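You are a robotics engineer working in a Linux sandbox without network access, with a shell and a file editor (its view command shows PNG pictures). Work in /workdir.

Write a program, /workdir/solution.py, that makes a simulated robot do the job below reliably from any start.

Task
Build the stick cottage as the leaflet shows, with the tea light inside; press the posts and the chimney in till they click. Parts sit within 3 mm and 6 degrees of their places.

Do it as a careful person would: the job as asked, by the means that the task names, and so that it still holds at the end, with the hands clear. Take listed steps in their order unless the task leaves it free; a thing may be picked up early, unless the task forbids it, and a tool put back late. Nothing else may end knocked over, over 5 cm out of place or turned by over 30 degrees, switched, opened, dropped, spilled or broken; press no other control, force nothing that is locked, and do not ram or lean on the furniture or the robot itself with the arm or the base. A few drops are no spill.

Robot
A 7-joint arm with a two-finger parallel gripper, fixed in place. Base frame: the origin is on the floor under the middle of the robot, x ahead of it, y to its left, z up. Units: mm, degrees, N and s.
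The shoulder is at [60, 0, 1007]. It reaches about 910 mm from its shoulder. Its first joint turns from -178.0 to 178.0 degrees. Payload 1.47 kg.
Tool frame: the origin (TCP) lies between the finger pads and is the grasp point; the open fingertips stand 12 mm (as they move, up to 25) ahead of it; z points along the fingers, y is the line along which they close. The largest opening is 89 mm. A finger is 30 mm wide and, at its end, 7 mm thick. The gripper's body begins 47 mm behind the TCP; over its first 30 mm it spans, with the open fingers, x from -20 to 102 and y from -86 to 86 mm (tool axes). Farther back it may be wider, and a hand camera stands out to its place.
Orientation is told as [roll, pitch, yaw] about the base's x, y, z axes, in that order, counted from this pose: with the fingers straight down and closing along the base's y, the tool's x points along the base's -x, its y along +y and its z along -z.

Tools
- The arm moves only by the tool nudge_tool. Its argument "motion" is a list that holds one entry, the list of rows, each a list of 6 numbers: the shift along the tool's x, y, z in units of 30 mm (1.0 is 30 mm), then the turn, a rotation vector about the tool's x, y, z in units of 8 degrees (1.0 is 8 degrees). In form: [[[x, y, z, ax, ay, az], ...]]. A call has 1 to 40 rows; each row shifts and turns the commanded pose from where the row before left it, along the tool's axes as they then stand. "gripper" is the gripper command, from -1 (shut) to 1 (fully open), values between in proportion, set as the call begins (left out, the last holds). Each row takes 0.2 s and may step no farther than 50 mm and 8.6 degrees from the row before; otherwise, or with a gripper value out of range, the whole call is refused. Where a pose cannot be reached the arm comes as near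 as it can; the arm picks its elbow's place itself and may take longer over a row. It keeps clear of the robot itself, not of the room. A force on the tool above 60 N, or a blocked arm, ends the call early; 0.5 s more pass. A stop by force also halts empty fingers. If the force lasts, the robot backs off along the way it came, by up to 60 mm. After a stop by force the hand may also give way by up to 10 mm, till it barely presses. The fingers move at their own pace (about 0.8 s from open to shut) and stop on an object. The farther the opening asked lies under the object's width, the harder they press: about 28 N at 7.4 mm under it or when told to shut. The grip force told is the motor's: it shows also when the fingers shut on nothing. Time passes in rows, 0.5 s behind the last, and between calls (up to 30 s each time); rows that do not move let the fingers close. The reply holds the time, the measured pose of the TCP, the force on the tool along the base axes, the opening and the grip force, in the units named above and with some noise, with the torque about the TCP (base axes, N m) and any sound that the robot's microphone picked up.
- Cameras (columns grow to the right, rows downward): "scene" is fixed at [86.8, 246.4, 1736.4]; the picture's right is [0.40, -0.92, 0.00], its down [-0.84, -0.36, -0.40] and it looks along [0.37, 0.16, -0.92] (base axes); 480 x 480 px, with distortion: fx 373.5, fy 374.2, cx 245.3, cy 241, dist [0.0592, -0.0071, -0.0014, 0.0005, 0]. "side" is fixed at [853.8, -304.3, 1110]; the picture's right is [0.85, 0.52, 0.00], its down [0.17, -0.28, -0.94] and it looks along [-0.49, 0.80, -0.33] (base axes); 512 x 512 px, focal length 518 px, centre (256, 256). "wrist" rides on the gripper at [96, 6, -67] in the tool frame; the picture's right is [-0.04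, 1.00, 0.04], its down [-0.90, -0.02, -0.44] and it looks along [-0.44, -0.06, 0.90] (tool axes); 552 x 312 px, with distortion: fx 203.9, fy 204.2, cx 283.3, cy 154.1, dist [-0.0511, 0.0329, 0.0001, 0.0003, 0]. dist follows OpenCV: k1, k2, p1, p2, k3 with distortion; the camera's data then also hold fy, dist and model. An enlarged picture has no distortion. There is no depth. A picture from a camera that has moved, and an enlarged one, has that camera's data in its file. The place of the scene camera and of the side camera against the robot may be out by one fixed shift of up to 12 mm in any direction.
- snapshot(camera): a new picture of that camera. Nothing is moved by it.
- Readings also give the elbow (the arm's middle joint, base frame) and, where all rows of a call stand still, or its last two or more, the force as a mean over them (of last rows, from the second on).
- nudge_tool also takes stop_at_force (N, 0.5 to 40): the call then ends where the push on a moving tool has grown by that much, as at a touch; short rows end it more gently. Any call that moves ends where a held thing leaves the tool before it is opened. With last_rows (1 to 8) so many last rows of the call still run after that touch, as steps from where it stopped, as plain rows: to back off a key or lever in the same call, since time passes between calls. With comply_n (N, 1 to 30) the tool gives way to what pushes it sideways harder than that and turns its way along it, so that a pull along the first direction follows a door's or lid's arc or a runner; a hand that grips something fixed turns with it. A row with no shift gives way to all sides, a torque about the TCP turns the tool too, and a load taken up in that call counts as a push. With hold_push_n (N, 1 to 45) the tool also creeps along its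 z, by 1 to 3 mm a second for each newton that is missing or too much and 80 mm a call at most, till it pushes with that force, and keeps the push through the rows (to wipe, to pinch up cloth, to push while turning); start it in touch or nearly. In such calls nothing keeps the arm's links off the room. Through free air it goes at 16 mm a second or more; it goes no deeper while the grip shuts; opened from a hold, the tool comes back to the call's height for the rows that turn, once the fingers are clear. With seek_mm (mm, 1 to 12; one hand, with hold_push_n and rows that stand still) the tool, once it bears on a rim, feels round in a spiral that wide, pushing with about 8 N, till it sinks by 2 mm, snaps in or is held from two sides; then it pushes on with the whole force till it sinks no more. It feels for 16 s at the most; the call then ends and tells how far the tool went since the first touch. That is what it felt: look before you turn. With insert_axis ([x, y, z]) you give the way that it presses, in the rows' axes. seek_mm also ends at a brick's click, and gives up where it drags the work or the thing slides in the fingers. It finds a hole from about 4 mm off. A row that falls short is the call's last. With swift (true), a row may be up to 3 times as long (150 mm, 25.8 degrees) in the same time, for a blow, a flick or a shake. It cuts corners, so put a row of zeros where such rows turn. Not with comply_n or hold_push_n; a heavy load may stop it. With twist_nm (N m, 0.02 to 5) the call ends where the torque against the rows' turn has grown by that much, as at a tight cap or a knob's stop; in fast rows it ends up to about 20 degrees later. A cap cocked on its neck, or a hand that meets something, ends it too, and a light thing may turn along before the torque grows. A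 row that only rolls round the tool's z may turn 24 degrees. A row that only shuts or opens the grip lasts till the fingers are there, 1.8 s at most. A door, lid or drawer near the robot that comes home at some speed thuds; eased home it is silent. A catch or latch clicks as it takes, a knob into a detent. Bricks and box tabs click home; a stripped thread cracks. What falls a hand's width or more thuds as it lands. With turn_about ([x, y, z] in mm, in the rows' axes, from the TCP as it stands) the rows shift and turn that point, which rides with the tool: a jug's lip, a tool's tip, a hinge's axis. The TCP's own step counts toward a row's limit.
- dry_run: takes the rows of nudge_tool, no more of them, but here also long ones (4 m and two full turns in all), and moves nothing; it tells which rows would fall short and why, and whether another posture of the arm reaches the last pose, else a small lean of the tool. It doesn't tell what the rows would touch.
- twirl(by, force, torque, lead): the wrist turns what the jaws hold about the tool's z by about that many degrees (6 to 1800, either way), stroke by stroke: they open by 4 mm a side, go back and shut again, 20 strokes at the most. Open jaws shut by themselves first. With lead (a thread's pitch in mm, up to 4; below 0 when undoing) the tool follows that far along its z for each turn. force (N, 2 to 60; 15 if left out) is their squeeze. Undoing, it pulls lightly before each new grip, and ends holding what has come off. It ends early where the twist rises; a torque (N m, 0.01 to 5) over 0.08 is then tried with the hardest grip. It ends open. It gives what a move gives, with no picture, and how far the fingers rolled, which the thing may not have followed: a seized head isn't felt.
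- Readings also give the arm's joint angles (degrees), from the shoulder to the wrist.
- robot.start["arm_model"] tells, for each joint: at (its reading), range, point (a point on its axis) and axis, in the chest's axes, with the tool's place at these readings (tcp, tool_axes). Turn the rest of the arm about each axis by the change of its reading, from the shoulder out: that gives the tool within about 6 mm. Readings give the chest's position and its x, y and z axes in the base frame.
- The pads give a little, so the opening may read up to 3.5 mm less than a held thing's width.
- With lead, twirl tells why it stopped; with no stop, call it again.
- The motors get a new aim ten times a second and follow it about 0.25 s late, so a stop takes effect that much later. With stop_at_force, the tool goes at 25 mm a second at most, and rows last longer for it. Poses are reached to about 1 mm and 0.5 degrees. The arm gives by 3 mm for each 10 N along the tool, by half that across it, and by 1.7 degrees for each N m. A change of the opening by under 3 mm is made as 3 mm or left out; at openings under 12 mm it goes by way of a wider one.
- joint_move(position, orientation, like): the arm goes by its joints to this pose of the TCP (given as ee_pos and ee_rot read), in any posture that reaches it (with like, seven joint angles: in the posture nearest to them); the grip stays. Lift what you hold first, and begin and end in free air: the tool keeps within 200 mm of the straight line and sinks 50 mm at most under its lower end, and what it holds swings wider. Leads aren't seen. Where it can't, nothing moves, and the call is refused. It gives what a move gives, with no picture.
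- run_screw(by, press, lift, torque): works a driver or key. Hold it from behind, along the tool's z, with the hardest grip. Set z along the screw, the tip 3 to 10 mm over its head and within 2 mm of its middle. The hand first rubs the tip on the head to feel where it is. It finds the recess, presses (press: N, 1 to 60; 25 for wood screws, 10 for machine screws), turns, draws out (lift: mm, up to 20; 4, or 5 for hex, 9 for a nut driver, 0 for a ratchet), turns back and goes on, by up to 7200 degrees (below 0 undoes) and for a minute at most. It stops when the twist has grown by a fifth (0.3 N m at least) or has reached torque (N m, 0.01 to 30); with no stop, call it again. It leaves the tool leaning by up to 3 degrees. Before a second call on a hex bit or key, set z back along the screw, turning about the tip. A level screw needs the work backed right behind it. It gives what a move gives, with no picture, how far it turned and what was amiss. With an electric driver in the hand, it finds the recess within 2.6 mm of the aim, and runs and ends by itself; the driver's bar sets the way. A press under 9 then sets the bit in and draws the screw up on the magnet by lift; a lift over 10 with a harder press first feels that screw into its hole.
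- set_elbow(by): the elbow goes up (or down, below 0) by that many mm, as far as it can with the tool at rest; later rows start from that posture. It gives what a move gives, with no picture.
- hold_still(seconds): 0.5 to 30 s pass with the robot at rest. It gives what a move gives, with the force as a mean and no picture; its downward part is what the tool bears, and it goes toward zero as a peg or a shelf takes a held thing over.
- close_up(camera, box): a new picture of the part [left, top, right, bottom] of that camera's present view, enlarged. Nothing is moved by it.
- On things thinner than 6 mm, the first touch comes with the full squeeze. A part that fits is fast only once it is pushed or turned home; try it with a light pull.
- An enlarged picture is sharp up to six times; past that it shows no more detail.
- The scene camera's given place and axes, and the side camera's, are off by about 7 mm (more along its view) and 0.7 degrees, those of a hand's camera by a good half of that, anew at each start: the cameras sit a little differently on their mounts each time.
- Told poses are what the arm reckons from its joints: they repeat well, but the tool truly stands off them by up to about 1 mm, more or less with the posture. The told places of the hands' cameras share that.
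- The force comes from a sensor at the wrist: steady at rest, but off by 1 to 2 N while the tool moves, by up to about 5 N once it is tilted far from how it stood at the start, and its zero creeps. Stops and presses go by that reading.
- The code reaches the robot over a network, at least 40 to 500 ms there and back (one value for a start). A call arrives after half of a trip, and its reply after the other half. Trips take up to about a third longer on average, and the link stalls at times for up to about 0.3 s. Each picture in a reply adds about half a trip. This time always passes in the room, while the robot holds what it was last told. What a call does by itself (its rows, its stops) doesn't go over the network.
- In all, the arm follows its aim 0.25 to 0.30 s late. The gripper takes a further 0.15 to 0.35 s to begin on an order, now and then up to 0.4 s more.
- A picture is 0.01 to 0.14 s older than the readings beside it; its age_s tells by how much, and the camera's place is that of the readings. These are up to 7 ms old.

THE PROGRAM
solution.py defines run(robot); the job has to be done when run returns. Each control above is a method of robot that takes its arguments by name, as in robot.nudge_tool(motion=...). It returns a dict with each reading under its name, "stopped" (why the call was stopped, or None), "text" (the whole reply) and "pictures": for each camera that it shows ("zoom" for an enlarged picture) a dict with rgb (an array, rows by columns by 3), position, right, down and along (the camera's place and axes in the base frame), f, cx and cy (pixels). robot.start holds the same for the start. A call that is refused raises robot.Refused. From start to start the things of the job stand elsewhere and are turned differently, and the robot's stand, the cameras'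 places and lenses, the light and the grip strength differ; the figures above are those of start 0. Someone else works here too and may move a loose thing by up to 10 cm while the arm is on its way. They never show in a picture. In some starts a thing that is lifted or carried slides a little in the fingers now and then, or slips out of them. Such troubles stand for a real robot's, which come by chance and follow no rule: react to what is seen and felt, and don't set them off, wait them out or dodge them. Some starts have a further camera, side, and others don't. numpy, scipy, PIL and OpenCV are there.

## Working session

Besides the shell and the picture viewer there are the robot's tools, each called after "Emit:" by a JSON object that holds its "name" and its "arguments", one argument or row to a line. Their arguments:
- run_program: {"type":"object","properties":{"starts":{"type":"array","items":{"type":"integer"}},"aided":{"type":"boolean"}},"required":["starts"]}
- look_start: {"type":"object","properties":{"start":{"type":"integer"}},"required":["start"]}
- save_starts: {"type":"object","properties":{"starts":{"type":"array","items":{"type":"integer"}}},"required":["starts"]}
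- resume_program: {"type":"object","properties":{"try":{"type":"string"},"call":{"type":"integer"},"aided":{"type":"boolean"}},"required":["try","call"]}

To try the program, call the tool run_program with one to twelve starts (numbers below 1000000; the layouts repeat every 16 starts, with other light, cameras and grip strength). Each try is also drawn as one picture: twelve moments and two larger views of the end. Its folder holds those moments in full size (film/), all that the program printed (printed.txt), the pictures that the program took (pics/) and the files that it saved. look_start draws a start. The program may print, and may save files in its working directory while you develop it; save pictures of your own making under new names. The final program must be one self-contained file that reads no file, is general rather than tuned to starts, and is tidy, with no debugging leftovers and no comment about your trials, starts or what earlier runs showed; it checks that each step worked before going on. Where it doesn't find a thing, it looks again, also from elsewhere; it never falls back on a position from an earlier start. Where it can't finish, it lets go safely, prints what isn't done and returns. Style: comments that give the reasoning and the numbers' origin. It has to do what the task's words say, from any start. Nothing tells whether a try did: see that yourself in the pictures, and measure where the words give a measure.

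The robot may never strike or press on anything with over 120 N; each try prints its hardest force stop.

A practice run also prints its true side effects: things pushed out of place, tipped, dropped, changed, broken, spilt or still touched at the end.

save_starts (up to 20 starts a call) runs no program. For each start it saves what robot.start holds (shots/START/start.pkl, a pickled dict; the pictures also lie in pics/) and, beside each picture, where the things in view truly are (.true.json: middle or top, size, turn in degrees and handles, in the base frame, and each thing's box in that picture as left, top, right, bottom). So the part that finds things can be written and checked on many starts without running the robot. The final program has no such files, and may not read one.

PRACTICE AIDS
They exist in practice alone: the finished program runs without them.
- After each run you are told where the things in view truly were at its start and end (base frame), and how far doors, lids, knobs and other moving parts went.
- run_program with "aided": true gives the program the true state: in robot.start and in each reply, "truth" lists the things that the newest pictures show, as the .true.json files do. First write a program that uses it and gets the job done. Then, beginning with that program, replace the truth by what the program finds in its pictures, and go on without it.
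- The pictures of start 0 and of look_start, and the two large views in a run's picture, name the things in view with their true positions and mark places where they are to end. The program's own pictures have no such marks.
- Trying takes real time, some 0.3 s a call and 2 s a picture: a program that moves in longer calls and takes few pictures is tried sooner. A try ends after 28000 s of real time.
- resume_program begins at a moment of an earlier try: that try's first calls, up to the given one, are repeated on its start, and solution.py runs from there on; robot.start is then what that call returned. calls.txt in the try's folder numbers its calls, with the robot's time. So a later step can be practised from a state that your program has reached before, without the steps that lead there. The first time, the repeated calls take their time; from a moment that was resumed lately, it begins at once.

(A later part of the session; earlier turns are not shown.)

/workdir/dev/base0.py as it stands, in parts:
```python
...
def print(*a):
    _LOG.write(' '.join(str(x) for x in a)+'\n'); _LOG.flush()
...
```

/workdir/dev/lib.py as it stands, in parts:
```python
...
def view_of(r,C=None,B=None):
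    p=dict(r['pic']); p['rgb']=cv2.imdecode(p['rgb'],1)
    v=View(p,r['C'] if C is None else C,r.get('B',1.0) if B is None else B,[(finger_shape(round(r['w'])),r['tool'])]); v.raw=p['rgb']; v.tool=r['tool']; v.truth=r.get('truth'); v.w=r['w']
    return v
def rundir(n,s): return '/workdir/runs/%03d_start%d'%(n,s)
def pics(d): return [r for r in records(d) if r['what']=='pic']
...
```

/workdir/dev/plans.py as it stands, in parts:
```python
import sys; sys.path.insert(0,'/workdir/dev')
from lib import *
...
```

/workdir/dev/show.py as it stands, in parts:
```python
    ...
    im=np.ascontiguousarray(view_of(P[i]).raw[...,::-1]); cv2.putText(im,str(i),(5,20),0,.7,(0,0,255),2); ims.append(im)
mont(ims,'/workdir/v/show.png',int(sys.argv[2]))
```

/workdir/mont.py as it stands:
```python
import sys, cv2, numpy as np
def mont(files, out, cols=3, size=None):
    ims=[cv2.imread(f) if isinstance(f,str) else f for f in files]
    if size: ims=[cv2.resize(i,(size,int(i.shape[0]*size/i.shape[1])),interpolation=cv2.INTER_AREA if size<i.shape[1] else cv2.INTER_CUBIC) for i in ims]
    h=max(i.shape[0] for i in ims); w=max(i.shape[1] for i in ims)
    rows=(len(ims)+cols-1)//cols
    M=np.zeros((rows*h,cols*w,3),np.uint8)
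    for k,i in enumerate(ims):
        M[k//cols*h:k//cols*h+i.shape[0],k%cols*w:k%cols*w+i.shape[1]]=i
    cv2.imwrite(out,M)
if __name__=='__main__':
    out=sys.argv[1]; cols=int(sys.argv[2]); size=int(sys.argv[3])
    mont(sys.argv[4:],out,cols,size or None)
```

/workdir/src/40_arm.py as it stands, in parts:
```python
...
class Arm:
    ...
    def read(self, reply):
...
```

Emit:
{"name": "run_program", "arguments": {
  "starts": [1,3,10,12],
  "aided": true
}}

```text
start 1: the program ran to its end; ended at 798 s after 502 calls; force stops 0; side effects: none; picture: runs/010_start1/film.png
truly, at the start (base frame, mm): plain wall panel middle [380.0, 551.0, 778.0], turned -47.0 degrees; window panel middle [283.0, 655.0, 778.0], turned -47.0 degrees; window panel middle [304.0, 480.0, 778.0], turned -47.0 degrees; door panel middle [212.0, 558.0, 778.0], turned 24.0 degrees; battery tea light middle [328.0, 262.0, 758.0], turned 105.0 degrees; stick roof middle [724.0, 199.0, 774.0], turned -141.0 degrees; picket fence middle [609.0, 52.0, 762.0], turned 121.0 degrees; picket fence middle [661.0, 71.0, 762.0], turned 131.0 degrees; grooved post middle [250.0, 377.0, 791.0], turned -47.0 degrees; grooved post middle [210.0, 420.0, 791.0], turned 131.0 degrees; grooved post middle [170.0, 463.0, 791.0], turned 38.0 degrees; grooved post middle [129.0, 506.0, 791.0], turned -47.0 degrees; chimney middle [575.0, 1.0, 748.0], turned -167.0 degrees; garden baseboard middle [447.0, 354.0, 748.0], turned -47.0 degrees; cottage kit board middle [433.0, 341.0, 745.0], turned -47.0 degrees
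truly, at the end (base frame, mm): plain wall panel middle [510.0, 411.0, 793.0], turned -47.0 degrees; window panel middle [507.0, 331.0, 793.0], turned -137.0 degrees; window panel middle [429.0, 414.0, 793.0], turned -137.0 degrees; door panel middle [426.0, 333.0, 793.0], turned -47.0 degrees; battery tea light middle [468.0, 373.0, 766.0], turned 140.0 degrees; stick roof middle [467.0, 373.0, 869.0], turned -47.0 degrees; picket fence middle [351.0, 330.0, 766.0], turned -47.0 degrees; picket fence middle [419.0, 259.0, 766.0], turned -47.0 degrees; grooved post middle [470.0, 453.0, 794.0], turned -47.0 degrees; grooved post middle [548.0, 370.0, 794.0], turned 133.0 degrees; grooved post middle [387.0, 375.0, 794.0], turned 43.0 degrees; grooved post middle [465.0, 292.0, 794.0], turned -137.0 degrees; chimney middle [454.0, 359.0, 911.0], turned 141.0 degrees; cottage kit board middle [434.0, 342.0, 745.0], turned -47.0 degrees; garden baseboard middle [448.0, 354.0, 748.0], turned -47.0 degrees; leaflet middle [593.0, 627.0, 861.0], turned -47.0 degrees

start 3: the program ran to its end; ended at 630 s after 436 calls; force stops 0; side effects: none; picture: runs/010_start3/film.png
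truly, at the start (base frame, mm): plain wall panel middle [677.0, 13.0, 772.0], turned -103.0 degrees; window panel middle [708.0, 153.0, 772.0], turned -103.0 degrees; window panel middle [575.0, 36.0, 772.0], turned -103.0 degrees; door panel middle [591.0, 184.0, 772.0], turned 69.0 degrees; battery tea light middle [335.0, -408.0, 752.0], turned 8.0 degrees; stick roof middle [591.0, -469.0, 768.0], turned -98.0 degrees; picket fence middle [386.0, -477.0, 757.0], turned 80.0 degrees; picket fence middle [453.0, -486.0, 757.0], turned 76.0 degrees; grooved post middle [458.0, 0.0, 784.0], turned 62.0 degrees; grooved post middle [473.0, 81.0, 786.0], turned -103.0 degrees; grooved post middle [486.0, 139.0, 786.0], turned -103.0 degrees; grooved post middle [499.0, 196.0, 786.0], turned -12.0 degrees; chimney middle [331.0, -486.0, 742.0], turned 179.0 degrees
truly, at the end (base frame, mm): plain wall panel middle [634.0, -172.0, 787.0], turned -103.0 degrees; window panel middle [566.0, -215.0, 787.0], turned 167.0 degrees; window panel middle [591.0, -104.0, 787.0], turned 167.0 degrees; door panel middle [523.0, -147.0, 787.0], turned 77.0 degrees; battery tea light middle [335.0, -408.0, 752.0], turned 8.0 degrees; stick roof middle [580.0, -159.0, 864.0], turned -103.0 degrees; picket fence middle [386.0, -477.0, 757.0], turned 79.0 degrees; picket fence middle [456.0, -184.0, 760.0], turned -102.0 degrees; grooved post middle [647.0, -117.0, 789.0], turned 77.0 degrees; grooved post middle [622.0, -228.0, 789.0], turned -103.0 degrees; grooved post middle [535.0, -92.0, 789.0], turned -103.0 degrees; grooved post middle [510.0, -203.0, 789.0], turned -13.0 degrees; chimney middle [566.0, -157.0, 906.0], turned -119.0 degrees; cottage kit board middle [533.0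, -150.0, 740.0], turned -103.0 degrees; garden baseboard middle [552.0, -154.0, 742.0], turned -103.0 degrees; leaflet middle [857.0, -185.0, 850.0], turned -91.0 degrees

start 10: the program ran to its end; ended at 745 s after 549 calls; force stops 0; side effects: none; picture: runs/010_start10/film.png
truly, at the start (base frame, mm): plain wall panel middle [372.0, 506.0, 784.0], turned -46.0 degrees; window panel middle [269.0, 613.0, 784.0], turned -46.0 degrees; window panel middle [293.0, 431.0, 784.0], turned -46.0 degrees; door panel middle [187.0, 553.0, 784.0], turned -177.0 degrees; battery tea light middle [708.0, -22.0, 764.0], turned 162.0 degrees; stick roof middle [613.0, 166.0, 780.0], turned -83.0 degrees; picket fence middle [600.0, -55.0, 769.0], turned 152.0 degrees; picket fence middle [686.0, 32.0, 769.0], turned 134.0 degrees; grooved post middle [213.0, 316.0, 797.0], turned -152.0 degrees; grooved post middle [204.0, 347.0, 797.0], turned 126.0 degrees; grooved post middle [153.0, 412.0, 799.0], turned -46.0 degrees; grooved post middle [111.0, 457.0, 799.0], turned -46.0 degrees; chimney middle [356.0, 91.0, 745.0], turned -156.0 degrees
truly, at the end (base frame, mm): plain wall panel middle [509.0, 362.0, 800.0], turned -46.0 degrees; window panel middle [507.0, 277.0, 800.0], turned -136.0 degrees; window panel middle [424.0, 364.0, 800.0], turned -136.0 degrees; door panel middle [422.0, 280.0, 800.0], turned 134.0 degrees; battery tea light middle [466.0, 320.0, 773.0], turned 168.0 degrees; stick roof middle [465.0, 322.0, 880.0], turned -46.0 degrees; picket fence middle [344.0, 276.0, 772.0], turned 134.0 degrees; picket fence middle [415.0, 201.0, 772.0], turned -46.0 degrees; grooved post middle [467.0, 404.0, 802.0],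 turned -136.0 degrees; grooved post middle [549.0, 318.0, 802.0], turned 134.0 degrees; grooved post middle [381.0, 322.0, 802.0], turned -46.0 degrees; grooved post middle [463.0, 236.0, 802.0], turned -47.0 degrees; chimney middle [465.0, 322.0, 923.0], turned -2.0 degrees; cottage kit board middle [430.0, 288.0, 751.0], turned -46.0 degrees; garden baseboard middle [445.0, 301.0, 753.0], turned -46.0 degrees; leaflet middle [695.0, 479.0, 878.0], turned -49.0 degrees

start 12: the program ran to its end; ended at 655 s after 453 calls; force stops 0; side effects: none; picture: runs/010_start12/film.png
truly, at the start (base frame, mm): plain wall panel middle [203.0, 613.0, 780.0], turned -41.0 degrees; window panel middle [96.0, 706.0, 780.0], turned -41.0 degrees; window panel middle [136.0, 535.0, 780.0], turned -41.0 degrees; door panel middle [11.0, 635.0, 780.0], turned -122.0 degrees; battery tea light middle [416.0, 156.0, 761.0], turned -58.0 degrees; stick roof middle [501.0, 322.0, 777.0], turned 132.0 degrees; picket fence middle [484.0, 123.0, 765.0], turned 139.0 degrees; picket fence middle [546.0, 177.0, 765.0], turned 134.0 degrees; grooved post middle [110.0, 410.0, 792.0], turned -38.0 degrees; grooved post middle [23.0, 458.0, 792.0], turned -41.0 degrees; grooved post middle [5.0, 504.0, 794.0], turned 139.0 degrees; grooved post middle [-39.0, 542.0, 794.0], turned 139.0 degrees; chimney middle [224.0, 286.0, 751.0], turned 177.0 degrees; garden baseboard middle [291.0, 426.0, 751.0], turned -41.0 degrees; cottage kit board middle [279.0, 412.0, 748.0], turned -41.0 degrees
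truly, at the end (base frame, mm): plain wall panel middle [345.0, 489.0, 795.0], turned -41.0 degrees; window panel middle [351.0, 411.0, 795.0], turned 49.0 degrees; window panel middle [265.0, 484.0, 795.0], turned -131.0 degrees; door panel middle [271.0, 404.0, 795.0], turned 139.0 degrees; battery tea light middle [307.0, 447.0, 769.0], turned -44.0 degrees; stick roof middle [308.0, 449.0, 871.0], turned 139.0 degrees; picket fence middle [197.0, 394.0, 769.0], turned 139.0 degrees; picket fence middle [272.0, 329.0, 769.0], turned 140.0 degrees; grooved post middle [302.0, 527.0, 797.0], turned -40.0 degrees; grooved post middle [388.0, 453.0, 797.0], turned -41.0 degrees; grooved post middle [229.0, 441.0, 797.0], turned 139.0 degrees; grooved post middle [314.0, 367.0, 797.0], turned 139.0 degrees; chimney middle [170.0, 370.0, 751.0], turned 38.0 degrees; cottage kit board middle [279.0, 412.0, 748.0], turned -41.0 degrees; garden baseboard middle [291.0, 427.0, 751.0], turned -41.0 degrees; leaflet middle [481.0, 649.0, 865.0], turned -38.0 degrees
```

```bash
cd /workdir && grep -v '^      \|cand\|spotted' runs/010_start10/log.txt | sed 's/  */ /g' | tr '\n' '|' | sed 's/STEP/\nSTEP/g' | cut -c1-900
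```

```text
calibration [ 1.3 6.46 -17.5 -0. -0. -0.28 -2.49 -1.32 0.32 0.59 -0.19 0.27 0.04] scale 0.9914 mad 0.11|calibration [ 1.27 6.44 -17.02 -0. -0. -0.28 -2.51 -1.03 -0.17 0.59 -0.19 0.27 0.04] scale 0.9917 mad 0.11|
STEP post 0.84|hover [-0.08 -0.22 -0.06 -0.18 -0.01 -0.26] 0.77|around [-0.08 0.04 -0.04 0.05 0.02 0.17] 0.80|D [ 0.09 1.29 -0.25 -0.23 -0.32 -0.28]|closed [ 0.19 -0.3 0.06 0.28 -0.18 -0.22] 0.54|lifted [ 0.12 -0.03 0.11 0.13 -0.22 -0.07] 0.59|over [-0.03 -0.35 -0.01 0.33 0.03 -0.18] 0.70|base [ 0.21 -0.44 0.01 -0. -0. 0.01] 0.77|touch True [ 0.19 -0.26 0.31 0.03 0.21 0. ]|push 10 True [ 0.59 0.04 0.31 -0.04 0.28 0. ] 0|push 25 True [ 0.09 0.34 -0.89 0.03 0.06 0. ] 0|push 45 False [-0.31 0.34 -8.89 0.17 0.06 0. ] 0|down [-0.03 -0. -0.14 -0.04 0.05 -0.01] 0.59|SEATED [ 0.03 0.16 -0.83 0.01 -0.09 -0.26] 0.86|
STEP post 0.80|hover [ 0.16 0.28 -0.02 0.05 -0.08 0.11] 0.87|around [-0.08 0.06 0.02 0.09 -0. 0.51] 0.86|D [ 0.54 0.42 -0.29 0.05 -0.13 0.66]|closed [ 0.03 -0.38 0.09 0.41 -0.09 -0.21] 0.61|lifted [-0.37 -0.39 -0.09 0.38 -0.25 -0.2 ] 0.64|over [-0.07 -0.01 -0.07 0.12 -0.01 -0.14] 0.69|base [-0.57 0.26 -0.01 0. 0. -0.02] 0.81|touch True [ 0.81 0.08 0.02 -0.06 0.25 0.09]|push 10 True [ 1.11 0.28 0.02 -0.06 0.25 0.09] 0|push 25 True [ 0.91 -0.02 -1.08 0.22 -0.18 0.09] 0|push 45 False [ 0.51 -0.92 -2.98 0.56 -0.4 0.19] 0|down [ 0.2 0.01 0.24 0.06 -0.27 -0.01] 0.56|SEATED [ 0.06 0.11 -0.72 -0.16 -0.27 -0.15] 0.81|
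STEP post 0.54|hover [ 0.07 0.3 0.03 0.14 -0.21 0.46] 0.86|around [ 0.04 0.05 -0.02 0.02 -0.03 0.02] 0.92|D [ 0.68 -0.37 0.49 -0.17 -0.07 -0.02]|closed [ 0.06 0.16 0. -0.17 -0.08 0.1 ] 0.66|lifted [ 0.04 0.11 0.1 -0.14 -0.11 0.06] 0.71|over [ 0.35 0.04 0.19 0.02 -0.07 -0.01] 0.69|base [ 0.72 0.08 -0.01 0. -0. 0.01] 0.75|touch True [ 0.34 -0.11 -0.14 -0.05 0.21 0.13]|push 10 True [ 0.74 0.09 -0.14 -0.18 0.49 0.03] 0|push 25 True [ 0.04 0.19 -1.24 0.23 0.06 0.02] 0|push 45 False [-0.26 -0.31 -7.54 0.44 -0.16 -0.08] 0|down [ 0.04 0.14 -0.03 -0.27 -0.07 0.06] 0.57|SEATED [ 0.44 0.28 -1.2 -0.18 -0.27 0. ] 0.86|
STEP post 0.89|hover [ 0.11 0.41 -0.02 0.08 0.03 -0.68] 0.87|around [-0. -0.15 0.1 -0.06 0. -0.16] 0.87|D [-0.01 -0.72 1.14 -0.03 -0.16 -0.2 ]|closed [ 0.02 0.28 0.06 -0.24 -0.06 0.21] 0.68|lifted [ 0.03 0.3 0.15 -0.32 -0.08 0.23] 0.76|over [ 0.22 -0.09 0.08 0.08 -0.21 -0.08] 0.72|base [ 0.53 0.4 -0.05 -0. -0. -0.01] 0.87|touch True [ 0.01 0.52 0.65 -0.04 -0.02 0.13]|push 10 True [ 0.31 0.62 0.65 -0.11 0.06 0.03] 0|push 25 True [ 0.11 -0.08 -0.85 0.02 -0.23 -0.17] 0|push 45 False [ 0.21 -0.28 -8.25 0.23 -0.45 -0.37] 0|down [ 0.11 0.22 0.11 -0.19 -0.18 0.12] 0.67|SEATED [ 0.8 0.3 -0.98 0.12 0.01 -0.11] 0.88|
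STEP tea light 5.87|hover [-0.06 0. -0.04 0.1 0.08 0.14] 0.75|around [ 0. 0.06 -0.09 0.16 0.19 -0.01] 0.76|D [-0.1 -0.19 0.26 -0.07 0.4 0.03]|closed [ 0.16 -0.09 0.33 0.04 -0.1 -0. ] 0.62|lifted [-0.81 0.11 -0.16 -0.22 0.13 -0.01] 0.55|over [-1.01 0.04 0.8 0.1 0.48 0. ] 0.68|base [ 0.42 0.46 0. 0. -0. -0. ] 0.65|touch True [ 0.73 0.33 3.57 -0.14 -0.3 -0.17]|push 10 True [ 0.83 0.43 3.57 0.04 -0.43 -0.27] 0|down [ 0.12 0.02 0.21 -0.13 -0.1 -0. ] 0.70|SEATED [ 1.45 0.28 3.63 0.78 0.91 -0.02] 0.78|
STEP plain wall 0.33|hover [-1.35 0.05 0.06 -0.51 0.36 -0.09] 0.85|around [-0.49 0.38 0.03 -0.11 0.03 -0.07] 0.81|D [ 0.39 0.42 0.23 -0.1 -0.16 -0.13]|closed [-0.12 0. 0.1 0.18 -0.03 0.38] 0.73|lifted [-0.13 -0.18 0.11 0.09 -0.1 0.36] 0.78|over [-0.31 -0.14 -0.03 -0.07 0.08 -0.18] 0.78|base [ 0.95 0.42 -0.06 0. -0. -0.03] 0.83|touch True [-0.78 0.45 60.24 0.07 0.02 -0.07]|push 10 True [-0.88 1.25 -2.86 -0. -0.19 0.03] 0|down [ 0.02 0.01 0.04 0.07 -0.05 -0.05] 0.66|SEATED [ 0.72 0.73 -1.54 0.28 0.24 -0.15] 0.66|
STEP window panel 1.22|hover [ 0.38 -0.71 0.01 -0.41 0.63 -0.03] 0.64|around [ 0.3 -0.25 -0.13 0.2 0.1 -0.01] 0.70|D [ 0.71 -0.51 -0.11 -0.05 -0.14 -0.33]|closed [-0.11 0.26 0.17 0.06 -0.11 0.18] 0.68|lifted [-0.03 0.06 0.08 0.04 -0.22 0.43] 0.73|over [-0.06 -0.08 0.14 -0.02 -0.05 0.39] 0.71|base [ 1.05 0.27 -0.04 0. 0. -0.02] 0.90|touch True [-0.84 -0.65 65.82 -0.16 -0.29 -0.14]|push 10 True [-1.04 -0.25 -2.88 0.41 -0.16 0.06] 0|down [ 0.11 0.03 0.2 0.1 -0.27 0.19] 0.58|SEATED [-0.47 0.53 -1.57 0.03 0.62 -0.19] 0.66|
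STEP window panel 0.84|hover [ 0.73 -0.76 0.02 -0.04 0.34 0.24] 0.59|around [-0.02 -0.24 0.04 -0.01 0.05 -0.02] 0.66|D [-0.71 0.29 0.22 -0.06 -0.02 0.25]|closed [-0.15 0.03 0.08 -0.03 0.07 -0.07] 0.66|lifted [-0.24 -0.14 0.11 0.05 0.1 0.33] 0.71|over [-0.13 -0.12 0.09 -0.08 0.1 0.3 ] 0.74|base [ 1.05 0.66 -0. 0. -0. -0.08] 0.85|touch True [-0.73 -0.39 50.25 -0.26 0.01 0.11]|push 10 True [-0.33 -0.39 -2.55 -0.19 -0.2 0.11] 0|down [-0.14 0.02 0.06 0.16 0.14 0.04] 0.62|SEATED [-0.04 0.1 -1.75 -0.01 0.9 0.31] 0.60|
STEP door panel 0.66|hover [ 0.55 -0.15 0. -0.56 0.14 -0.01] 0.77|around [0.04 0.04 0.01 0.07 0.01 0.08] 0.72|D [-0. -0.2 -0.12 -0.11 -0.07 0.23]|closed [-0.26 0.11 -0.02 0.09 -0.02 0.12] 0.66|lifted [-0.2 0.24 0.11 -0.09 -0.07 -0.1 ] 0.70|over [-0.19 0.25 0.12 -0.04 0.01 0.01] 0.63|base [ 1.41 0.29 -0. 0. 0. 0.04] 0.87|touch False [ 0.52 -0.11 -2.13 -0.06 -0.11 0.08]|down [-0. 0.04 -0.04 0.08 0.03 0.22] 0.48|SEATED [ 0.68 0.54 -0.75 -0.23 0.54 -0.03] 0.50|
STEP roof 0.36|hover [ 0.1 0.58 -0.59 0.36 -0.22 0.01] 0.87|around [-0.07 0.04 -0.14 0.02 0.1 -0. ] 0.84|D [-0.66 -0.44 1.62 -0.1 0.02 -0.11]|closed [-0.08 0.1 0.33 0.07 -0.12 0.07] 0.77|lifted [ 0.18 -0.16 0.19 0.13 0.38 0.09] 0.81|over [-0.04 -0.11 0.4 0.06 0.28 0.01] 0.81|base [ 0.87 0.59 -0. 0. -0. -0.01] 0.63|touch False [ 0.21 0.16 -1.65 0.02 -0.21 -0.07]|down [-0.15 -0.12 0.51 0.04 0.09 0.06] 0.75|SEATED [ 1.43 0.58 -1.9 0.18 -0.2 0.19] 0.77|
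STEP chimney 34.24|hover [-0.9 0.55 -0.73 -0.08 0. 0.19] 0.91|around [ 0.01 -0.14 0.14 0.03 0.04 0.37] 0.94|D [ 0.75 0.35 -0.61 0.42 0.07 0.52]|closed [ 0.33 -0.06 -0.29 -0.09 0.02 -0.05] 0.81|lifted [ 0.14 0.03 -0.23 0.02 0.05 0.04] 0.83|over [ 0.48 0.32 -0.22 0.38 -0.04 0.38] 0.79|base [0. 0. 0. 0. 0. 0.] 0.00|touch True [ 0.51 0.21 -0.84 0.11 -0.15 0.06]|push 10 True [ 1.11 0.91 -0.94 0.74 -0.8 0.16] 0|push 25 False [ 1.91 1.51 -2.94 1.37 -1.44 0.16] 0|down [ 0.5 0.21 -0.11 0.24 -0.09 0.25] 0.80|SEATED [ 0.67 0.53 -1.15 -2.08 1.98 -0.25] 0.89|
STEP fence 33.22|hover [ 0.06 1.2 -0.02 0.05 -0.1 -0.43] 0.78|around [-0.1 0.15 -0.01 0.15 -0.06 0.08] 0.68|D [ 0.88 -0.07 0.32 0.33 0.07 -0.11]|closed [ 0.05 0.11 -0.09 -0.23 -0.01 0.56] 0.63|lifted [ 0.05 0.03 -0.1 -0.28 0.01 0.25] 0.69|over [ 0.13 -0.01 0.11 -0.44 -0.1 0.25] 0.69|base [ 0.88 0.73 0. -0. 0. -0. ] 0.73|touch True [-0.11 0.61 0.64 -0.44 -0.22 0.03]|push 10 True [-0.01 0.81 0.54 -0.44 -0.22 0.03] 0|down [-0.02 0.03 -0.05 -0.18 0.02 0.17] 0.55|SEATED [ 0.93 0.94 0.49 -0.23 0.43 -0.3 ] 0.65|
STEP fence 35.51|hover [ 0.12 0.44 -0.07 -0.11 0.12 -0.16] 0.79|around [-0.2 0.09 0.13 -0.04 0.09 0.02] 0.74|D [ 0.29 0.05 0.67 0.06 0.06 -0.01]|closed [-0.12 -0. -0.16 -0.4 0.08 0.43] 0.62|lifted [ 0.17 -0.11 0.13 -0.47 -0.08 0.1 ] 0.67|over [ 0.32 0.06 0.03 -0.19 -0.17 0.36] 0.68|base [ 1.21 0.07 -0.04 0. -0. 0.01] 0.67|touch True [-0.43 -0.1 0.12 0.15 -0.1 -0.07]|push 10 True [ 0.27 0.1 -0.08 0.53 0.08 -0.11] 0|down [-0.07 0.09 -0.16 -0.11 0.06 0.3 ] 0.68|SEATED [ 0.8 0.76 0.41 -0.11 0.49 0.23] 0.66|
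```

View /workdir/runs/010_start10/film.png

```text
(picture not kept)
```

```bash
cd /workdir && cat > dev/lg.py <<'E'
# usage: lg.py run_start pattern occurrence before after   (compact call lines)
import sys,re,glob
L=open(glob.glob('/workdir/runs/'+sys.argv[1])[0]+'/log.txt').read().splitlines()
L=[l for l in L if 'cand' not in l]
i=[i for i,l in enumerate(L) if re.search(sys.argv[2],l)][int(sys.argv[3])]
for l in L[max(0,i-int(sys.argv[4])):i+1+int(sys.argv[5])]:
    if '-q' not in sys.argv: l=re.sub(r' q \[.*?\]','',l)
    l=re.sub(r'stopped in row (\d+): the force on the tool changed by as much as was asked.*','TOUCH',l)
    print(re.sub(r' +',' ',l).replace(', ',' ')[:260])
E
python3 dev/lg.py 010_start10 '^touch' 0 2 22; grep -h '{' runs/010_start*/log.txt | sed 's/.*{/{/' | sort | uniq -c; grep -i -c 'click' runs/010_start*/calls.txt; tail -3 runs/010_start10/calls.txt | cut -c1-300
```

```text
 .129 t164/215 [466.0 403.7 855.4] [0.2 -0.2 -46.5] F [ 0. 0.2 -0.1] w 16.00 
 .130 t166/218 [466.3 403.8 842.1] [0.2 -0.2 -46.5] F [0.1 0.1 0.2] w 16.00 TOUCH
touch True [ 0.19 -0.26 0.31 0.03 0.21 0. ]
 .131 t167/221 [466.6 404.0 842.0] [0.1 -0.2 -46.5] F [-1.1 -1. 4.6] w 16.00 
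 .132 t168/223 [466.7 404.2 841.9] [0.1 -0.2 -46.5] F [-2.6 -2.9 11.1] w 16.00 
 .133 t169/225 [466.7 404.1 842.1] [0.1 -0.2 -46.5] F [ 0. -0.1 0.5] w 16.00 
push 10 True [ 0.59 0.04 0.31 -0.04 0.28 0. ] 0
 .134 t171/228 [466.9 404.4 842.1] [0.0 -0.2 -46.4] F [-2. -1.9 6.7] w 16.00 
 .135 t172/231 [467.2 404.6 842.0] [-0.1 -0.1 -46.4] F [-3.6 -3.3 11.8] w 16.00 
 .136 t173/234 [467.2 404.5 842.0] [0.0 -0.1 -46.4] F [-3.9 -3.5 15.6] w 16.00 
 .137 t174/236 [466.8 404.5 841.9] [0.4 -0.3 -46.8] F [-4.8 -4.5 21.3] w 16.00 
 .138 t176/239 [466.7 404.2 841.7] [0.7 -0.2 -46.3] F [-4.4 -4.1 25. ] w 16.00 
 .139 t177/242 [466.4 404.4 840.9] [0.4 -0.3 -46.5] F [-2.4 -1.7 24.9] w 16.00 {'heard': 'snap'}
 .140 t178/244 [466.3 404.4 840.9] [0.5 -0.3 -46.4] F [-0.7 -0.1 25.2] w 16.00 
 .141 t179/247 [466.3 404.2 840.9] [0.5 -0.2 -46.6] F [ 1. 1.4 25.4] w 16.00 
 .142 t181/249 [466.3 404.3 840.8] [0.4 -0.3 -46.5] F [ 1. 1. 27.9] w 16.00 
 .143 t182/252 [466.2 404.4 840.9] [0.3 -0.3 -46.5] F [0.1 0.3 0.3] w 16.00 
push 25 True [ 0.09 0.34 -0.89 0.03 0.06 0. ] 0
 .144 t183/255 [466.4 404.6 840.9] [0.2 -0.3 -46.5] F [-2.2 -2. 6.6] w 16.00 
 .145 t185/257 [466.5 404.6 840.9] [0.2 -0.3 -46.5] F [-4.5 -4.2 12. ] w 16.00 
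 .146 t186/259 [466.5 404.6 840.8] [0.2 -0.3 -46.5] F [-4.3 -3.9 17. ] w 16.00 
 .147 t187/262 [466.4 404.4 840.8] [0.4 -0.3 -46.5] F [-4.3 -3.5 20.9] w 16.00 
 .148 t188/264 [466.2 404.3 840.7] [1.0 -0.3 -46.5] F [-3.2 -2.8 25. ] w 16.00 
 .149 t190/267 [466.4 404.3 840.7] [0.9 -0.2 -46.5] F [-3.2 -2.8 29. ] w 16.00 
 .150 t191/269 [466.2 404.4 840.7] [0.9 -0.3 -46.5] F [-1.8 -1.8 32.1] w 16.00 
     17 {'heard': 'snap'}
runs/010_start1/calls.txt:0
runs/010_start10/calls.txt:0
runs/010_start12/calls.txt:0
runs/010_start3/calls.txt:0
547 743.3 s close_up
548 745.0 s nudge_tool
549 745.1 s close_up
```

```bash
cd /workdir && for s in 1 3 12; do echo; echo == $s; grep '^STEP\|^touch\|^push\|SEATED\|Error\|Mishap\|NoWay\|^calib' runs/010_start$s/log.txt | sed 's/  */ /g; s/\[ /[/' | awk '/^STEP/{printf "\n%s",$0;next} /^touch/{printf " | T %s %s",$2,$5;next} /^push/{printf " | P%s %s %s c%s",$2,$3,$6,$NF;next} {printf " | %s",$0}'; done
```

```text
== 1
 | calibration [-3.74 2.41 3.15 -0.01 -0.01 0.49 -1.86 -1.23 -0.22 -0.27 -0.07 -0.51 -0.01] scale 0.9493 mad 0.14 | calibration [-3.73 2.42 3.09 -0.01 -0.01 0.49 -1.85 -1.25 -0.16 -0.27 -0.07 -0.51 -0.01] scale 0.9492 mad 0.13
STEP post 0.78 | T True -0.4 | P10 True -0.2 c0 | P25 False -6.3 c0 | SEATED [0.37 0.43 -1.06 0.06 0. -0.68] 0.86
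STEP post 0.70 | T True 0.13 | P10 True 0.13 c0 | P25 False -6.87 c0 | SEATED [0.48 0.53 -1.23 0.25 0.11 0.29] 0.85
STEP post 0.55 | T True 0.25 | P10 True -1.15 c0 | P25 False -5.65 c0 | SEATED [0.03 0.02 -1.51 -0.39 0.23 0.28] 0.79
STEP post 0.77 | T True -0.46 | P10 True -1.56 c0 | P25 False -6.36 c0 | SEATED [0.11 0.01 -1.5 -0.42 0.35 -0.15] 0.82
STEP tea light 5.87 | T True 3.67 | P10 True 3.67 c0 | SEATED [0.89 0.95 3.02 -1.41 1.19 -0.09] 0.69
STEP plain wall 0.31 | T True 54.51 | P10 True -2.89 c0 | SEATED [0.7 0.81 -1.93 -0.81 -0.38 -0.05] 0.61
STEP window panel 1.24 | T True 66.54 | P10 False -3.06 c0 | SEATED [-0.02 0.06 -1.83 -0.52 0.72 -0.12] 0.50
STEP window panel 0.92 | T True 48.77 | P10 True -2.83 c0 | SEATED [0.08 -0.01 -1.94 -0.51 0.78 0.11] 0.51
STEP door panel 0.64 | T False -1.36 | SEATED [0.35 0.41 -0.21 -0.48 0.12 0.11] 0.48
STEP roof 1.14 | T False -1.93 | SEATED [1.99 0.28 -2.23 0.09 -0.1 -0.08] 0.71
STEP chimney 38.87 | T True 6.82 | P10 True 6.22 c0 | P25 False -10.68 c0 | SEATED [-0.08 0.08 -0.06 -0.32 -0.28 0. ] 0.06
STEP fence 33.46 | T True 0.42 | P10 True 0.12 c0 | SEATED [0.85 0.75 0.48 -0.28 -0.25 -0.05] 0.61
STEP fence 33.92 | T True 0.08 | P10 True -0.32 c0 | SEATED [0.66 0.59 -0.6 -0.44 0.58 0.46] 0.58
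== 3
 | calibration [1.2 0.59 2.6 0. 0.01 -0.31 -1.57 3.34 -1.52 0.48 0.06 0.26 -0. ] scale 0.9527 mad 0.07 | calibration [1.2 0.59 2.7 0. 0.01 -0.31 -1.57 3.37 -1.63 0.48 0.06 0.26 -0. ] scale 0.9528 mad 0.07
STEP post 0.80 | T True 0.49 | P10 True 0.59 c0 | P25 False -3.71 c0 | SEATED [0.69 -0.01 -1.09 0.21 0.02 -0.39] 0.92
STEP post 0.76 | T True 0.42 | P10 True -0.78 c0 | P25 False -7.18 c0 | SEATED [0.23 0.08 -0.93 -0.06 0.04 0.12] 0.92
STEP post 0.48 | T True 0.4 | P10 True -0.6 c0 | P25 True -0.9 c0 | P45 False -9. c0 | SEATED [0.03 -0.48 -1.02 0.04 0.35 0.72] 0.88
STEP post 0.81 | T True -0.37 | P10 True -1.57 c0 | P25 False -3.07 c0 | SEATED [1.02 -0.25 -0.79 -0.11 0.08 -0.03] 0.89
STEP tea light 78.57 | T False 4.51 | SEATED [-0. 0. -0. -0.01 -0.01 0. ] 0.01
STEP plain wall 0.30 | T False -1.46 | SEATED [1.36 -0.46 -1.85 0.79 -0.42 -0.22] 0.81
STEP window panel 1.25 | T False -1.1 | SEATED [-0.05 -0.62 -1.43 -0.17 0.63 0.08] 0.68
STEP window panel 0.88 | T False -2.1 | SEATED [0.11 0.06 -1.62 0.12 0.62 0.16] 0.68
STEP door panel 0.76 | T True 1.72 | P10 True 1.62 c0 | SEATED [1.49 -0.36 -1.45 0. -0.01 0.1 ] 0.71
STEP roof 3.75 | T False -1.65 | SEATED [1.31 -0.41 -1.44 -0.06 -0.16 -0.12] 0.91
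STEP chimney 55.52 | T True 6.17 | P10 True 6.07 c0 | P25 True 4.47 c0 | P45 False -4.93 c0 | SEATED [-0.29 0.23 -0.97 0.32 -1.03 0.02] 0.07
STEP fence None
STEP fence 34.93 | T True -0.17 | P10 True -0.37 c0 | SEATED [1.1 -0.29 -0.41 -0. 0.39 0.53] 0.59
== 12
 | calibration [0.51 0.99 8.38 -0.01 -0. 0.62 2.38 2.01 -3.14 0.22 -0.15 -0.65 -0.01] scale 0.9440 mad 0.08 | calibration [0.53 1.01 7.86 -0.01 -0. 0.63 2.4 1.76 -2.53 0.22 -0.15 -0.66 -0.01] scale 0.9435 mad 0.08
STEP post 0.66 | T True 0.48 | P10 True 0.08 c0 | P25 False -8.92 c0 | SEATED [0.61 0.43 -1.15 0. 0.02 0.09] 0.91
STEP post 0.68 | T True -0.02 | P10 True -0.12 c0 | P25 False -5.02 c0 | SEATED [0.3 0.5 -1.06 -0.09 -0.1 -0.3 ] 0.84
STEP post 0.45 | T True 0.34 | P10 True 0.04 c0 | P25 False -7.56 c0 | SEATED [0.45 0.54 -1.38 -0.12 -0.07 -0.5 ] 0.84
STEP post 0.75 | T True 0.13 | P10 True 0.13 c0 | P25 False -7.17 c0 | SEATED [0.42 0.52 -1.26 -0.16 -0.15 -0.12] 0.73
STEP tea light 5.82 | T True 2.5 | P10 True 2.6 c0 | SEATED [-0.35 0.46 2.83 -0.12 -1.26 0.32] 0.71
STEP plain wall 0.30 | T False -2.3 | SEATED [0.27 0.25 -1.35 -0.16 -0.35 -0.1 ] 0.77
STEP window panel 1.25 | T True -2.27 | P10 True -2.37 c0 | SEATED [-0.07 0.18 -1.64 -0.78 -0.05 -0.02] 0.65
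STEP window panel 4.78 | T False -1.25 | SEATED [-0.01 0.23 -1.29 -0.54 -0.12 0.05] 0.63
STEP door panel 1.12 | T False -2.7 | SEATED [0.44 0.43 1.06 0.37 -0.21 0.11] 0.64
STEP roof 0.41 | T False -1.29 | SEATED [-0.23 1.09 -1.9 0.04 -0.21 0.21] 0.83
STEP chimney 35.19 | T True 0.12 | P10 True 0.02 c0 | P25 True 0.02 c0 | P45 True -0.18 c0 | SEATED [0.44 -0.3 -0.92 1.09 1.62 0.03] 0.10
STEP fence 32.70 | T True 0.16 | P10 True -0.04 c0 | SEATED [0.3 0.32 -0.56 0.06 1.28 -0.54] 0.68
STEP fence 33.65 | T True 0.15 | P10 True -0.15 c0 | SEATED [0.88 0.95 -0.26 -0.16 -0.29 0.32] 0.83
```

```bash
cd /workdir && for s in 1 3 10 12; do echo == $s; grep -B1 'heard' runs/010_start$s/log.txt | grep -v '^--' | sed 's/ q \[[^]]*\]//; s/  */ /g' | awk '{printf "%s z%s %s %s %s %s %s|", $1,$5,$10,$11,$12,$13,$NF} END{print ""}'; done; python3 dev/lg.py 010_start1 '^STEP chim' 0 0 48 | cut -c1-120; python3 dev/lg.py 010_start12 '^STEP chim' 0 0 52 | cut -c1-120; grep spotted runs/010_start3/log.txt
```

```text
== 1
.135 z833.3] [-2.2 -2.2 11. ] 15.30|.136 z832.2] [-4.2 -4.6 14.9] w 'snap'}|.166 z833.4] [-3.8 -3.2 15.4] w 15.30|.167 z831.8] [-4.4 -4.5 19.2] w 'snap'}|.191 z833.1] [-0.8 -1.3 6.1] w 15.30|.192 z831.8] [-3.2 -3.1 11.6] w 'snap'}|.220 z832.3] [-1.4 -1.1 6. ] 15.30|.221 z831.4] [-3.4 -2.9 12. ] 'snap'}|
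== 3
.135 z828.5] [-3.4 0. 10.6] w 15.20|.136 z827.3] [-6.4 0.4 15.1] w 'snap'}|.162 z827.5] [-1.4 0.4 4.7] w 15.20|.163 z826.4] [-4.9 1.7 10.1] w 'snap'}|.195 z827.0] [-0.9 0. 5.3] w 15.20|.196 z826.3] [-4. 1. 11.6] w 'snap'}|.234 z827.1] [-1.6 0.6 5.7] w 15.20|.235 z826.0] [-4.7 1.6 12.2] w 'snap'}|
== 10
.138 z841.7] [-4.4 -4.1 25. ] 16.00|.139 z840.9] [-2.4 -1.7 24.9] w 'snap'}|.182 z841.5] [-5.6 -3.6 20.8] w 16.00|.183 z840.6] [-4.8 -3.6 23.1] w 'snap'}|.223 z840.8] [-4.3 -3.8 19.2] w 16.00|.224 z840.0] [-7.5 -5.4 25.2] w 'snap'}|.263 z840.6] [-5.6 -2.7 18.6] w 16.00|.264 z839.6] [-6.5 -4.4 24.4] w 'snap'}|.493 z942.1] [-3.4 -2.2 12.1] w 19.20|.494 z941.1] [-4.1 -2.5 15.5] w 'snap'}|
== 12
.137 z834.7] [-1.7 -4. 12.3] w 15.10|.138 z833.1] [-2.3 -5.4 16.2] w 'snap'}|.167 z835.0] [-1.2 -4.3 12.4] w 15.10|.168 z833.8] [-1.1 -6.4 17.8] w 'snap'}|.195 z835.2] [ 0.3 -2.9 8.7] 15.10|.196 z834.0] [-0. -5.9 13.9] w 'snap'}|.225 z836.0] [-0.8 -4.1 14.8] w 15.10|.226 z833.9] [-1.4 -5.8 18. ] 'snap'}|
STEP chimney 38.87
 .425 t633/847 [577.1 11.3 827.7] [0.0 -25.1 -105.1] F [0.8 0.4 0. ] w 35.70 
 pic 141
hover [ 0.51 0.06 -0.45 0.13 -0.03 0.4 ] 0.88
 .427 t634/849 [579.3 12.0 807.2] [-0.1 -24.6 -104.6] F [-0.1 0. 0.6] w 35.70 
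 .428 t637/850 [579.0 12.1 772.6] [-0.1 -24.6 -104.6] F [0.3 0.2 0.3] w 35.70 
 pic 142
around [-0.03 -0.08 -0.15 -0.2 0.03 0.18] 0.88
D [-0.16 0.23 -0.69 0.19 0.26 0.15]
 .430 t640/853 [579.0 12.2 772.6] [-0.1 -24.6 -104.6] F [0.5 0.3 0.3] w 18.30 
 pic 143
closed [-0.12 0.12 -0.02 0.12 0.01 0.21] 0.56
 .432 t642/857 [578.7 12.1 802.3] [0.0 -24.5 -104.6] F [0.6 0.2 0.4] w 18.30 
 pic 144
lifted [-0.28 -0.01 0.06 0.1 0.09 0.15] 0.76
 .435 t648/864 [449.1 357.3 951.6] [0.4 60.1 -136.4] F [0.4 0.7 0.4] w 18.30 
 .436 t650/865 [449.4 357.1 940.9] [-0.3 60.5 -137.4] F [0.1 0.7 0.8] w 18.30 
 pic 145
over [-0.25 0.04 -0.1 0.07 0.09 0.09] 0.66
base [0. 0. 0. 0. 0. 0.] 0.00
 .438 t652/868 [449.3 357.1 937.1] [0.4 60.1 -136.8] F [0.4 0.4 0.4] w 18.30 
 .439 t654/871 [449.4 357.7 932.0] [0.4 60.2 -136.3] F [0.6 0.5 0.9] w 18.30 TOUCH
touch True [-0.23 0.39 6.82 -0.03 -0.07 0.3 ]
 .440 t655/873 [449.7 357.9 931.7] [0.3 60.6 -136.4] F [-0.8 -0.4 5.8] w 18.30 
 .441 t657/877 [450.6 358.3 931.5] [0.5 60.7 -136.1] F [ 0.1 0.5 11.4] w 18.30 
 .442 t658/880 [450.6 357.7 931.4] [0.5 60.7 -136.1] F [0.4 0. 1.1] w 18.30 
push 10 True [ 0.97 0.39 6.22 0.28 -0.47 0.41] 0
 .443 t659/884 [451.0 358.5 931.1] [0.5 61.2 -136.1] F [-0.1 0.2 6.8] w 18.30 
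 .444 t661/887 [451.7 359.2 930.8] [0.6 61.2 -135.9] F [ 0.7 0.9 10.7] w 18.30 
 .445 t662/891 [453.4 360.1 930.1] [0.2 61.3 -136.2] F [ 2.4 1.4 14.4] w 18.30 
 .446 t664/894 [454.8 361.4 929.0] [0.3 60.8 -136.7] F [ 4.1 3.3 17.4] w 18.30 
 .447 t665/898 [456.9 363.0 926.9] [0.3 61.2 -136.1] F [ 5.5 5.4 19.4] w 18.30 
 .448 t667/901 [454.1 361.5 914.5] [1.0 59.2 -135.9] F [2.3 2.2 6.6] w 14.70 
 .449 t668/905 [454.0 361.6 914.5] [1.0 59.2 -135.9] F [0.8 1. 0.9] w 14.70 
push 25 False [ 4.37 4.29 -10.68 -0.94 0.44 0.18] 0
 pic 146
down [-0.1 0.01 -0.11 0.01 0.05 0.01] 0.08
 .451 t671/910 [454.0 361.6 914.5] [1.0 59.2 -135.9] F [0.5 0.6 0.5] w 27.60 
 pic 147
 .453 t673/912 [453.7 362.3 969.2] [0.9 59.1 -135.9] F [0.3 0.6 0.3] w 27.60 
 pic 148
SEATED [-0.08 0.08 -0.06 -0.32 -0.28 0. ] 0.06
STEP fence 33.46
 .456 t703/954 [615.2 40.0 840.7] [-1.1 -44.8 121.5] F [0.4 0.6 0.7] w 21.60 
 pic 149
hover [-0.26 -0.39 -0.03 -0.23 0.32 -0.04] 0.74
 .458 t705/956 [617.0 40.4 821.7] [-0.7 -44.4 121.2] F [0.3 0.6 0.7] w 21.60 
 .459 t707/957 [617.3 40.7 785.7] [-0.7 -44.3 121.2] F [0.5 0.7 0.5] w 21.60 
 pic 150
STEP chimney 35.19
 .367 t499/644 [231.2 271.1 828.5] [-0.3 -40.4 115.9] F [ 0.8 0.6 -0.7] w 35.60 
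 pic 141
hover [-0.12 1.4 -0.3 -0.34 -0.16 -0.34] 0.90
 .369 t500/646 [230.9 272.2 808.9] [0.3 -39.8 115.3] F [ 1.3 0.1 -0.3] w 35.60 
 .370 t503/648 [232.2 272.8 773.9] [0.3 -39.8 115.1] F [ 0.9 0.5 -0.7] w 35.60 
 pic 142
around [-0.01 0.02 -0.01 0.02 0.01 0.01] 0.52
D [ 0.17 -1.06 -0.12 -0.14 0.1 0.19]
 .372 t505/651 [232.2 272.7 774.0] [0.3 -39.8 115.1] F [ 0.9 0.4 -0.8] w 0.00 
 pic 143
closed [-0.07 0.03 -0.06 0.03 0.04 0.03] 0.07
 .374 t507/653 [232.0 273.1 803.4] [0.3 -39.8 115.1] F [ 1. 0.2 -1. ] w 0.00 
 pic 144
lifted [-0.01 -0.01 -0. -0.01 0. -0.01] 0.07
 .377 t514/658 [293.6 429.0 959.9] [0.2 45.1 -130.8] F [ 1. 0.9 -0.9] w 0.00 
 .378 t515/660 [294.6 429.8 948.2] [0.3 45.1 -130.3] F [ 1.2 1.1 -1. ] w 0.00 
 pic 145
over [-0.04 0.03 -0.03 0.03 0.02 0.03] 0.07
base [0. 0. 0. 0. 0. 0.] 0.00
 .380 t516/661 [294.5 430.0 944.4] [-0.5 45.1 -131.4] F [ 1.1 1. -1.2] w 0.00 
 .381 t519/665 [294.4 430.3 932.6] [0.2 45.1 -130.4] F [ 0.9 0.8 -0.7] w 0.00 TOUCH
touch True [ 0.17 0.5 0.12 -0.04 -0.08 0.18]
 .382 t520/668 [294.9 430.8 932.5] [0.2 45.3 -130.4] F [-0.9 -2.4 6.2] w 0.00 
 .383 t521/673 [295.1 431.0 932.4] [0.2 45.6 -130.5] F [-1.1 -4.6 12.6] w 0.00 
 .384 t522/676 [295.1 430.9 932.5] [0.2 45.6 -130.5] F [0.9 0.3 0. ] w 0.00 
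push 10 True [ 0.87 1.1 0.02 0.34 -0.41 0.08] 0
 .385 t524/681 [295.2 431.7 932.3] [0.2 45.9 -130.5] F [-1.5 -4.3 9.3] w 0.00 
 .386 t525/686 [295.6 432.1 932.2] [0.1 46.2 -130.5] F [-2.1 -4.9 14.5] w 0.00 
 .387 t526/691 [295.8 432.2 932.3] [0.3 45.8 -130.5] F [-1.7 -5.8 21.8] w 0.00 
 .388 t527/696 [295.8 432.1 932.2] [-0.1 46.1 -130.8] F [ 0.3 -4.7 25.5] w 0.00 
 .389 t529/701 [295.6 431.9 932.5] [-0.2 46.2 -130.9] F [ 0.9 1. -0.8] w 0.00 
push 25 True [ 1.37 2.1 0.02 0.97 -0.59 -0.03] 0
 .390 t530/705 [296.1 433.2 932.4] [-0.2 46.5 -131.0] F [-1. -2.1 7.9] w 0.00 
 .391 t531/711 [296.1 433.4 932.2] [-0.2 46.8 -130.9] F [-1.1 -3.5 14.3] w 0.00 
 .392 t532/717 [296.3 433.5 932.2] [-0.5 46.5 -131.2] F [-1.8 -5.6 22.4] w 0.00 
 .393 t534/724 [296.3 433.6 932.2] [-0.1 46.4 -130.9] F [-3.1 -6.6 28.6] w 0.00 
 .394 t535/729 [296.2 433.5 932.1] [-0.2 46.8 -131.0] F [-3.2 -7.4 36.1] w 0.00 
 .395 t536/734 [296.3 433.5 931.7] [-0.1 46.9 -130.4] F [ 0.4 -1.8 36.9] w 0.00 
 .396 t538/737 [296.4 433.6 931.6] [-0.3 46.6 -131.0] F [-0.7 -2.3 43.5] w 0.00 
 .397 t539/741 [296.4 433.6 931.7] [-0.5 46.4 -131.1] F [ 2.1 0.4 44.1] w 0.00 
 .398 t540/744 [296.2 433.2 931.6] [-0.7 46.8 -131.1] F [ 5.1 6. 42.1] w 0.00 
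 .399 t541/747 [296.2 433.6 931.7] [0.3 46.0 -130.7] F [ 3.4 5.6 46.2] w 0.00 
 .400 t543/753 [296.2 433.8 932.3] [0.3 46.2 -130.8] F [ 0.7 -0.1 2.6] w 0.00 
push 45 True [ 1.97 4. -0.18 0.74 -0.85 -0.29] 0
 pic 146
down [-0.08 -0.01 -0.06 -0.01 0.04 -0.01] 0.05
 .402 t545/758 [296.1 433.8 931.3] [0.3 46.1 -130.8] F [1.1 0.4 0. ] w 28.00 
 pic 147
 .404 t547/760 [296.4 433.9 986.3] [0.3 46.2 -130.8] F [ 1.2 0.9 -1.2] w 28.00 
 pic 148
SEATED [ 0.44 -0.3 -0.92 1.09 1.62 0.03] 0.10
STEP fence 32.70
spotted roof 0.83 [ 590.76 -469.32  768.08]
spotted plain wall 0.87 [676.98  13.29 771.56]
spotted window panel 0.79 [574.65  36.61 771.64]
spotted window panel 0.79 [708.51 152.95 771.44]
spotted door panel 0.76 [590.22 183.52 772.  ]
spotted chimney 0.86 [ 330.86 -485.43  742.62]
spotted tea light 0.39 [ 372.77 -469.28  749.05]
spotted post 0.84 [458.45   0.01 783.89]
spotted post 0.79 [472.59  81.05 785.43]
spotted post 0.81 [498.39 196.21 785.96]
spotted post 0.78 [485.43 138.47 785.91]
spotted fence 0.75 [ 453.3  -485.39  756.34]
spotted fence 0.29 [385.06 157.67 747.78]
```

```bash
cd /workdir && cat > /tmp/a.py <<'E'
import sys; sys.path.insert(0,'/workdir/dev')
from lib import *
ims=[]
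for s,idx in ((1,(142,143,145,146)),(12,(141,142)),(10,(145,146,148))):
    P=pics(rundir(10,s))
    for i in idx:
        im=np.ascontiguousarray(view_of(P[i]).raw[...,::-1]); cv2.putText(im,'%d:%d'%(s,i),(5,20),0,.7,(0,0,255),2); ims.append(im)
        print(s,i,[(t['centre'],t['tilt']) for t in P[i]['truth'] if t['name']=='chimney'])
mont(ims,'/workdir/v/show.png',3)
E
python3 /tmp/a.py; grep 'cand tea\|cand fence' runs/010_start3/log.txt | cut -c9- | sed 's/  */ /g' | tr '\n' '|'
```

```text
1 142 [([575.0, 1.0, 748.0], 85)]
1 143 [([576.0, 1.0, 748.0], 85)]
1 145 [([466.0, 372.0, 928.0], 1)]
1 146 [([469.0, 375.0, 913.0], 21)]
12 141 [([224.0, 287.0, 751.0], 85)]
12 142 [([170.0, 370.0, 751.0], 85)]
10 145 [([465.0, 320.0, 942.0], 1)]
10 146 [([466.0, 322.0, 923.0], 1)]
10 148 [([465.0, 322.0, 923.0], 0)]
tea light [-275. -220. 9.] 3 0.61 0.09|tea light [363. -80. 18.] 5 0.60 0.18|tea light [348. -78. 18.] 5 0.59 0.16|tea light [348. -68. 17.] 97 0.72 0.21|tea light [345. -85. 17.] 86 0.68 0.23|tea light [361. -81. 17.] 94 0.64 0.21|tea light [349. -79. 13.] 130 0.63 0.15|tea light [355. -69. 13.] 139 0.61 0.15|tea light [367. -74. 13.] 134 0.59 0.16|tea light [346. -69. 13.] 96 0.73 0.20|tea light [346. -83. 21.] 67 0.66 0.16|tea light [363. -79. 15.] 79 0.63 0.20|tea light [347. -85. 14.] 98 0.68 0.14|fence [343. -4. 22.] 1 0.78 0.72|fence [345. -3. 22.] 179 0.78 0.49|fence [-265. -212. 14.] 4 0.66 0.12|fence [-279. -220. 14.] 5 0.61 0.08|fence [ 418. -215. 14.] 3 0.58 0.06|fence [-282. -220. -7.] 93 0.49 0.05|fence [-268. -213. 25.] 143 0.69 0.14|fence [-270. -209. 26.] 59 0.68 0.10|fence [-262. -218. 23.] 13 0.66 0.11|fence [-266. -212. 14.] 171 0.66 0.17|
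```

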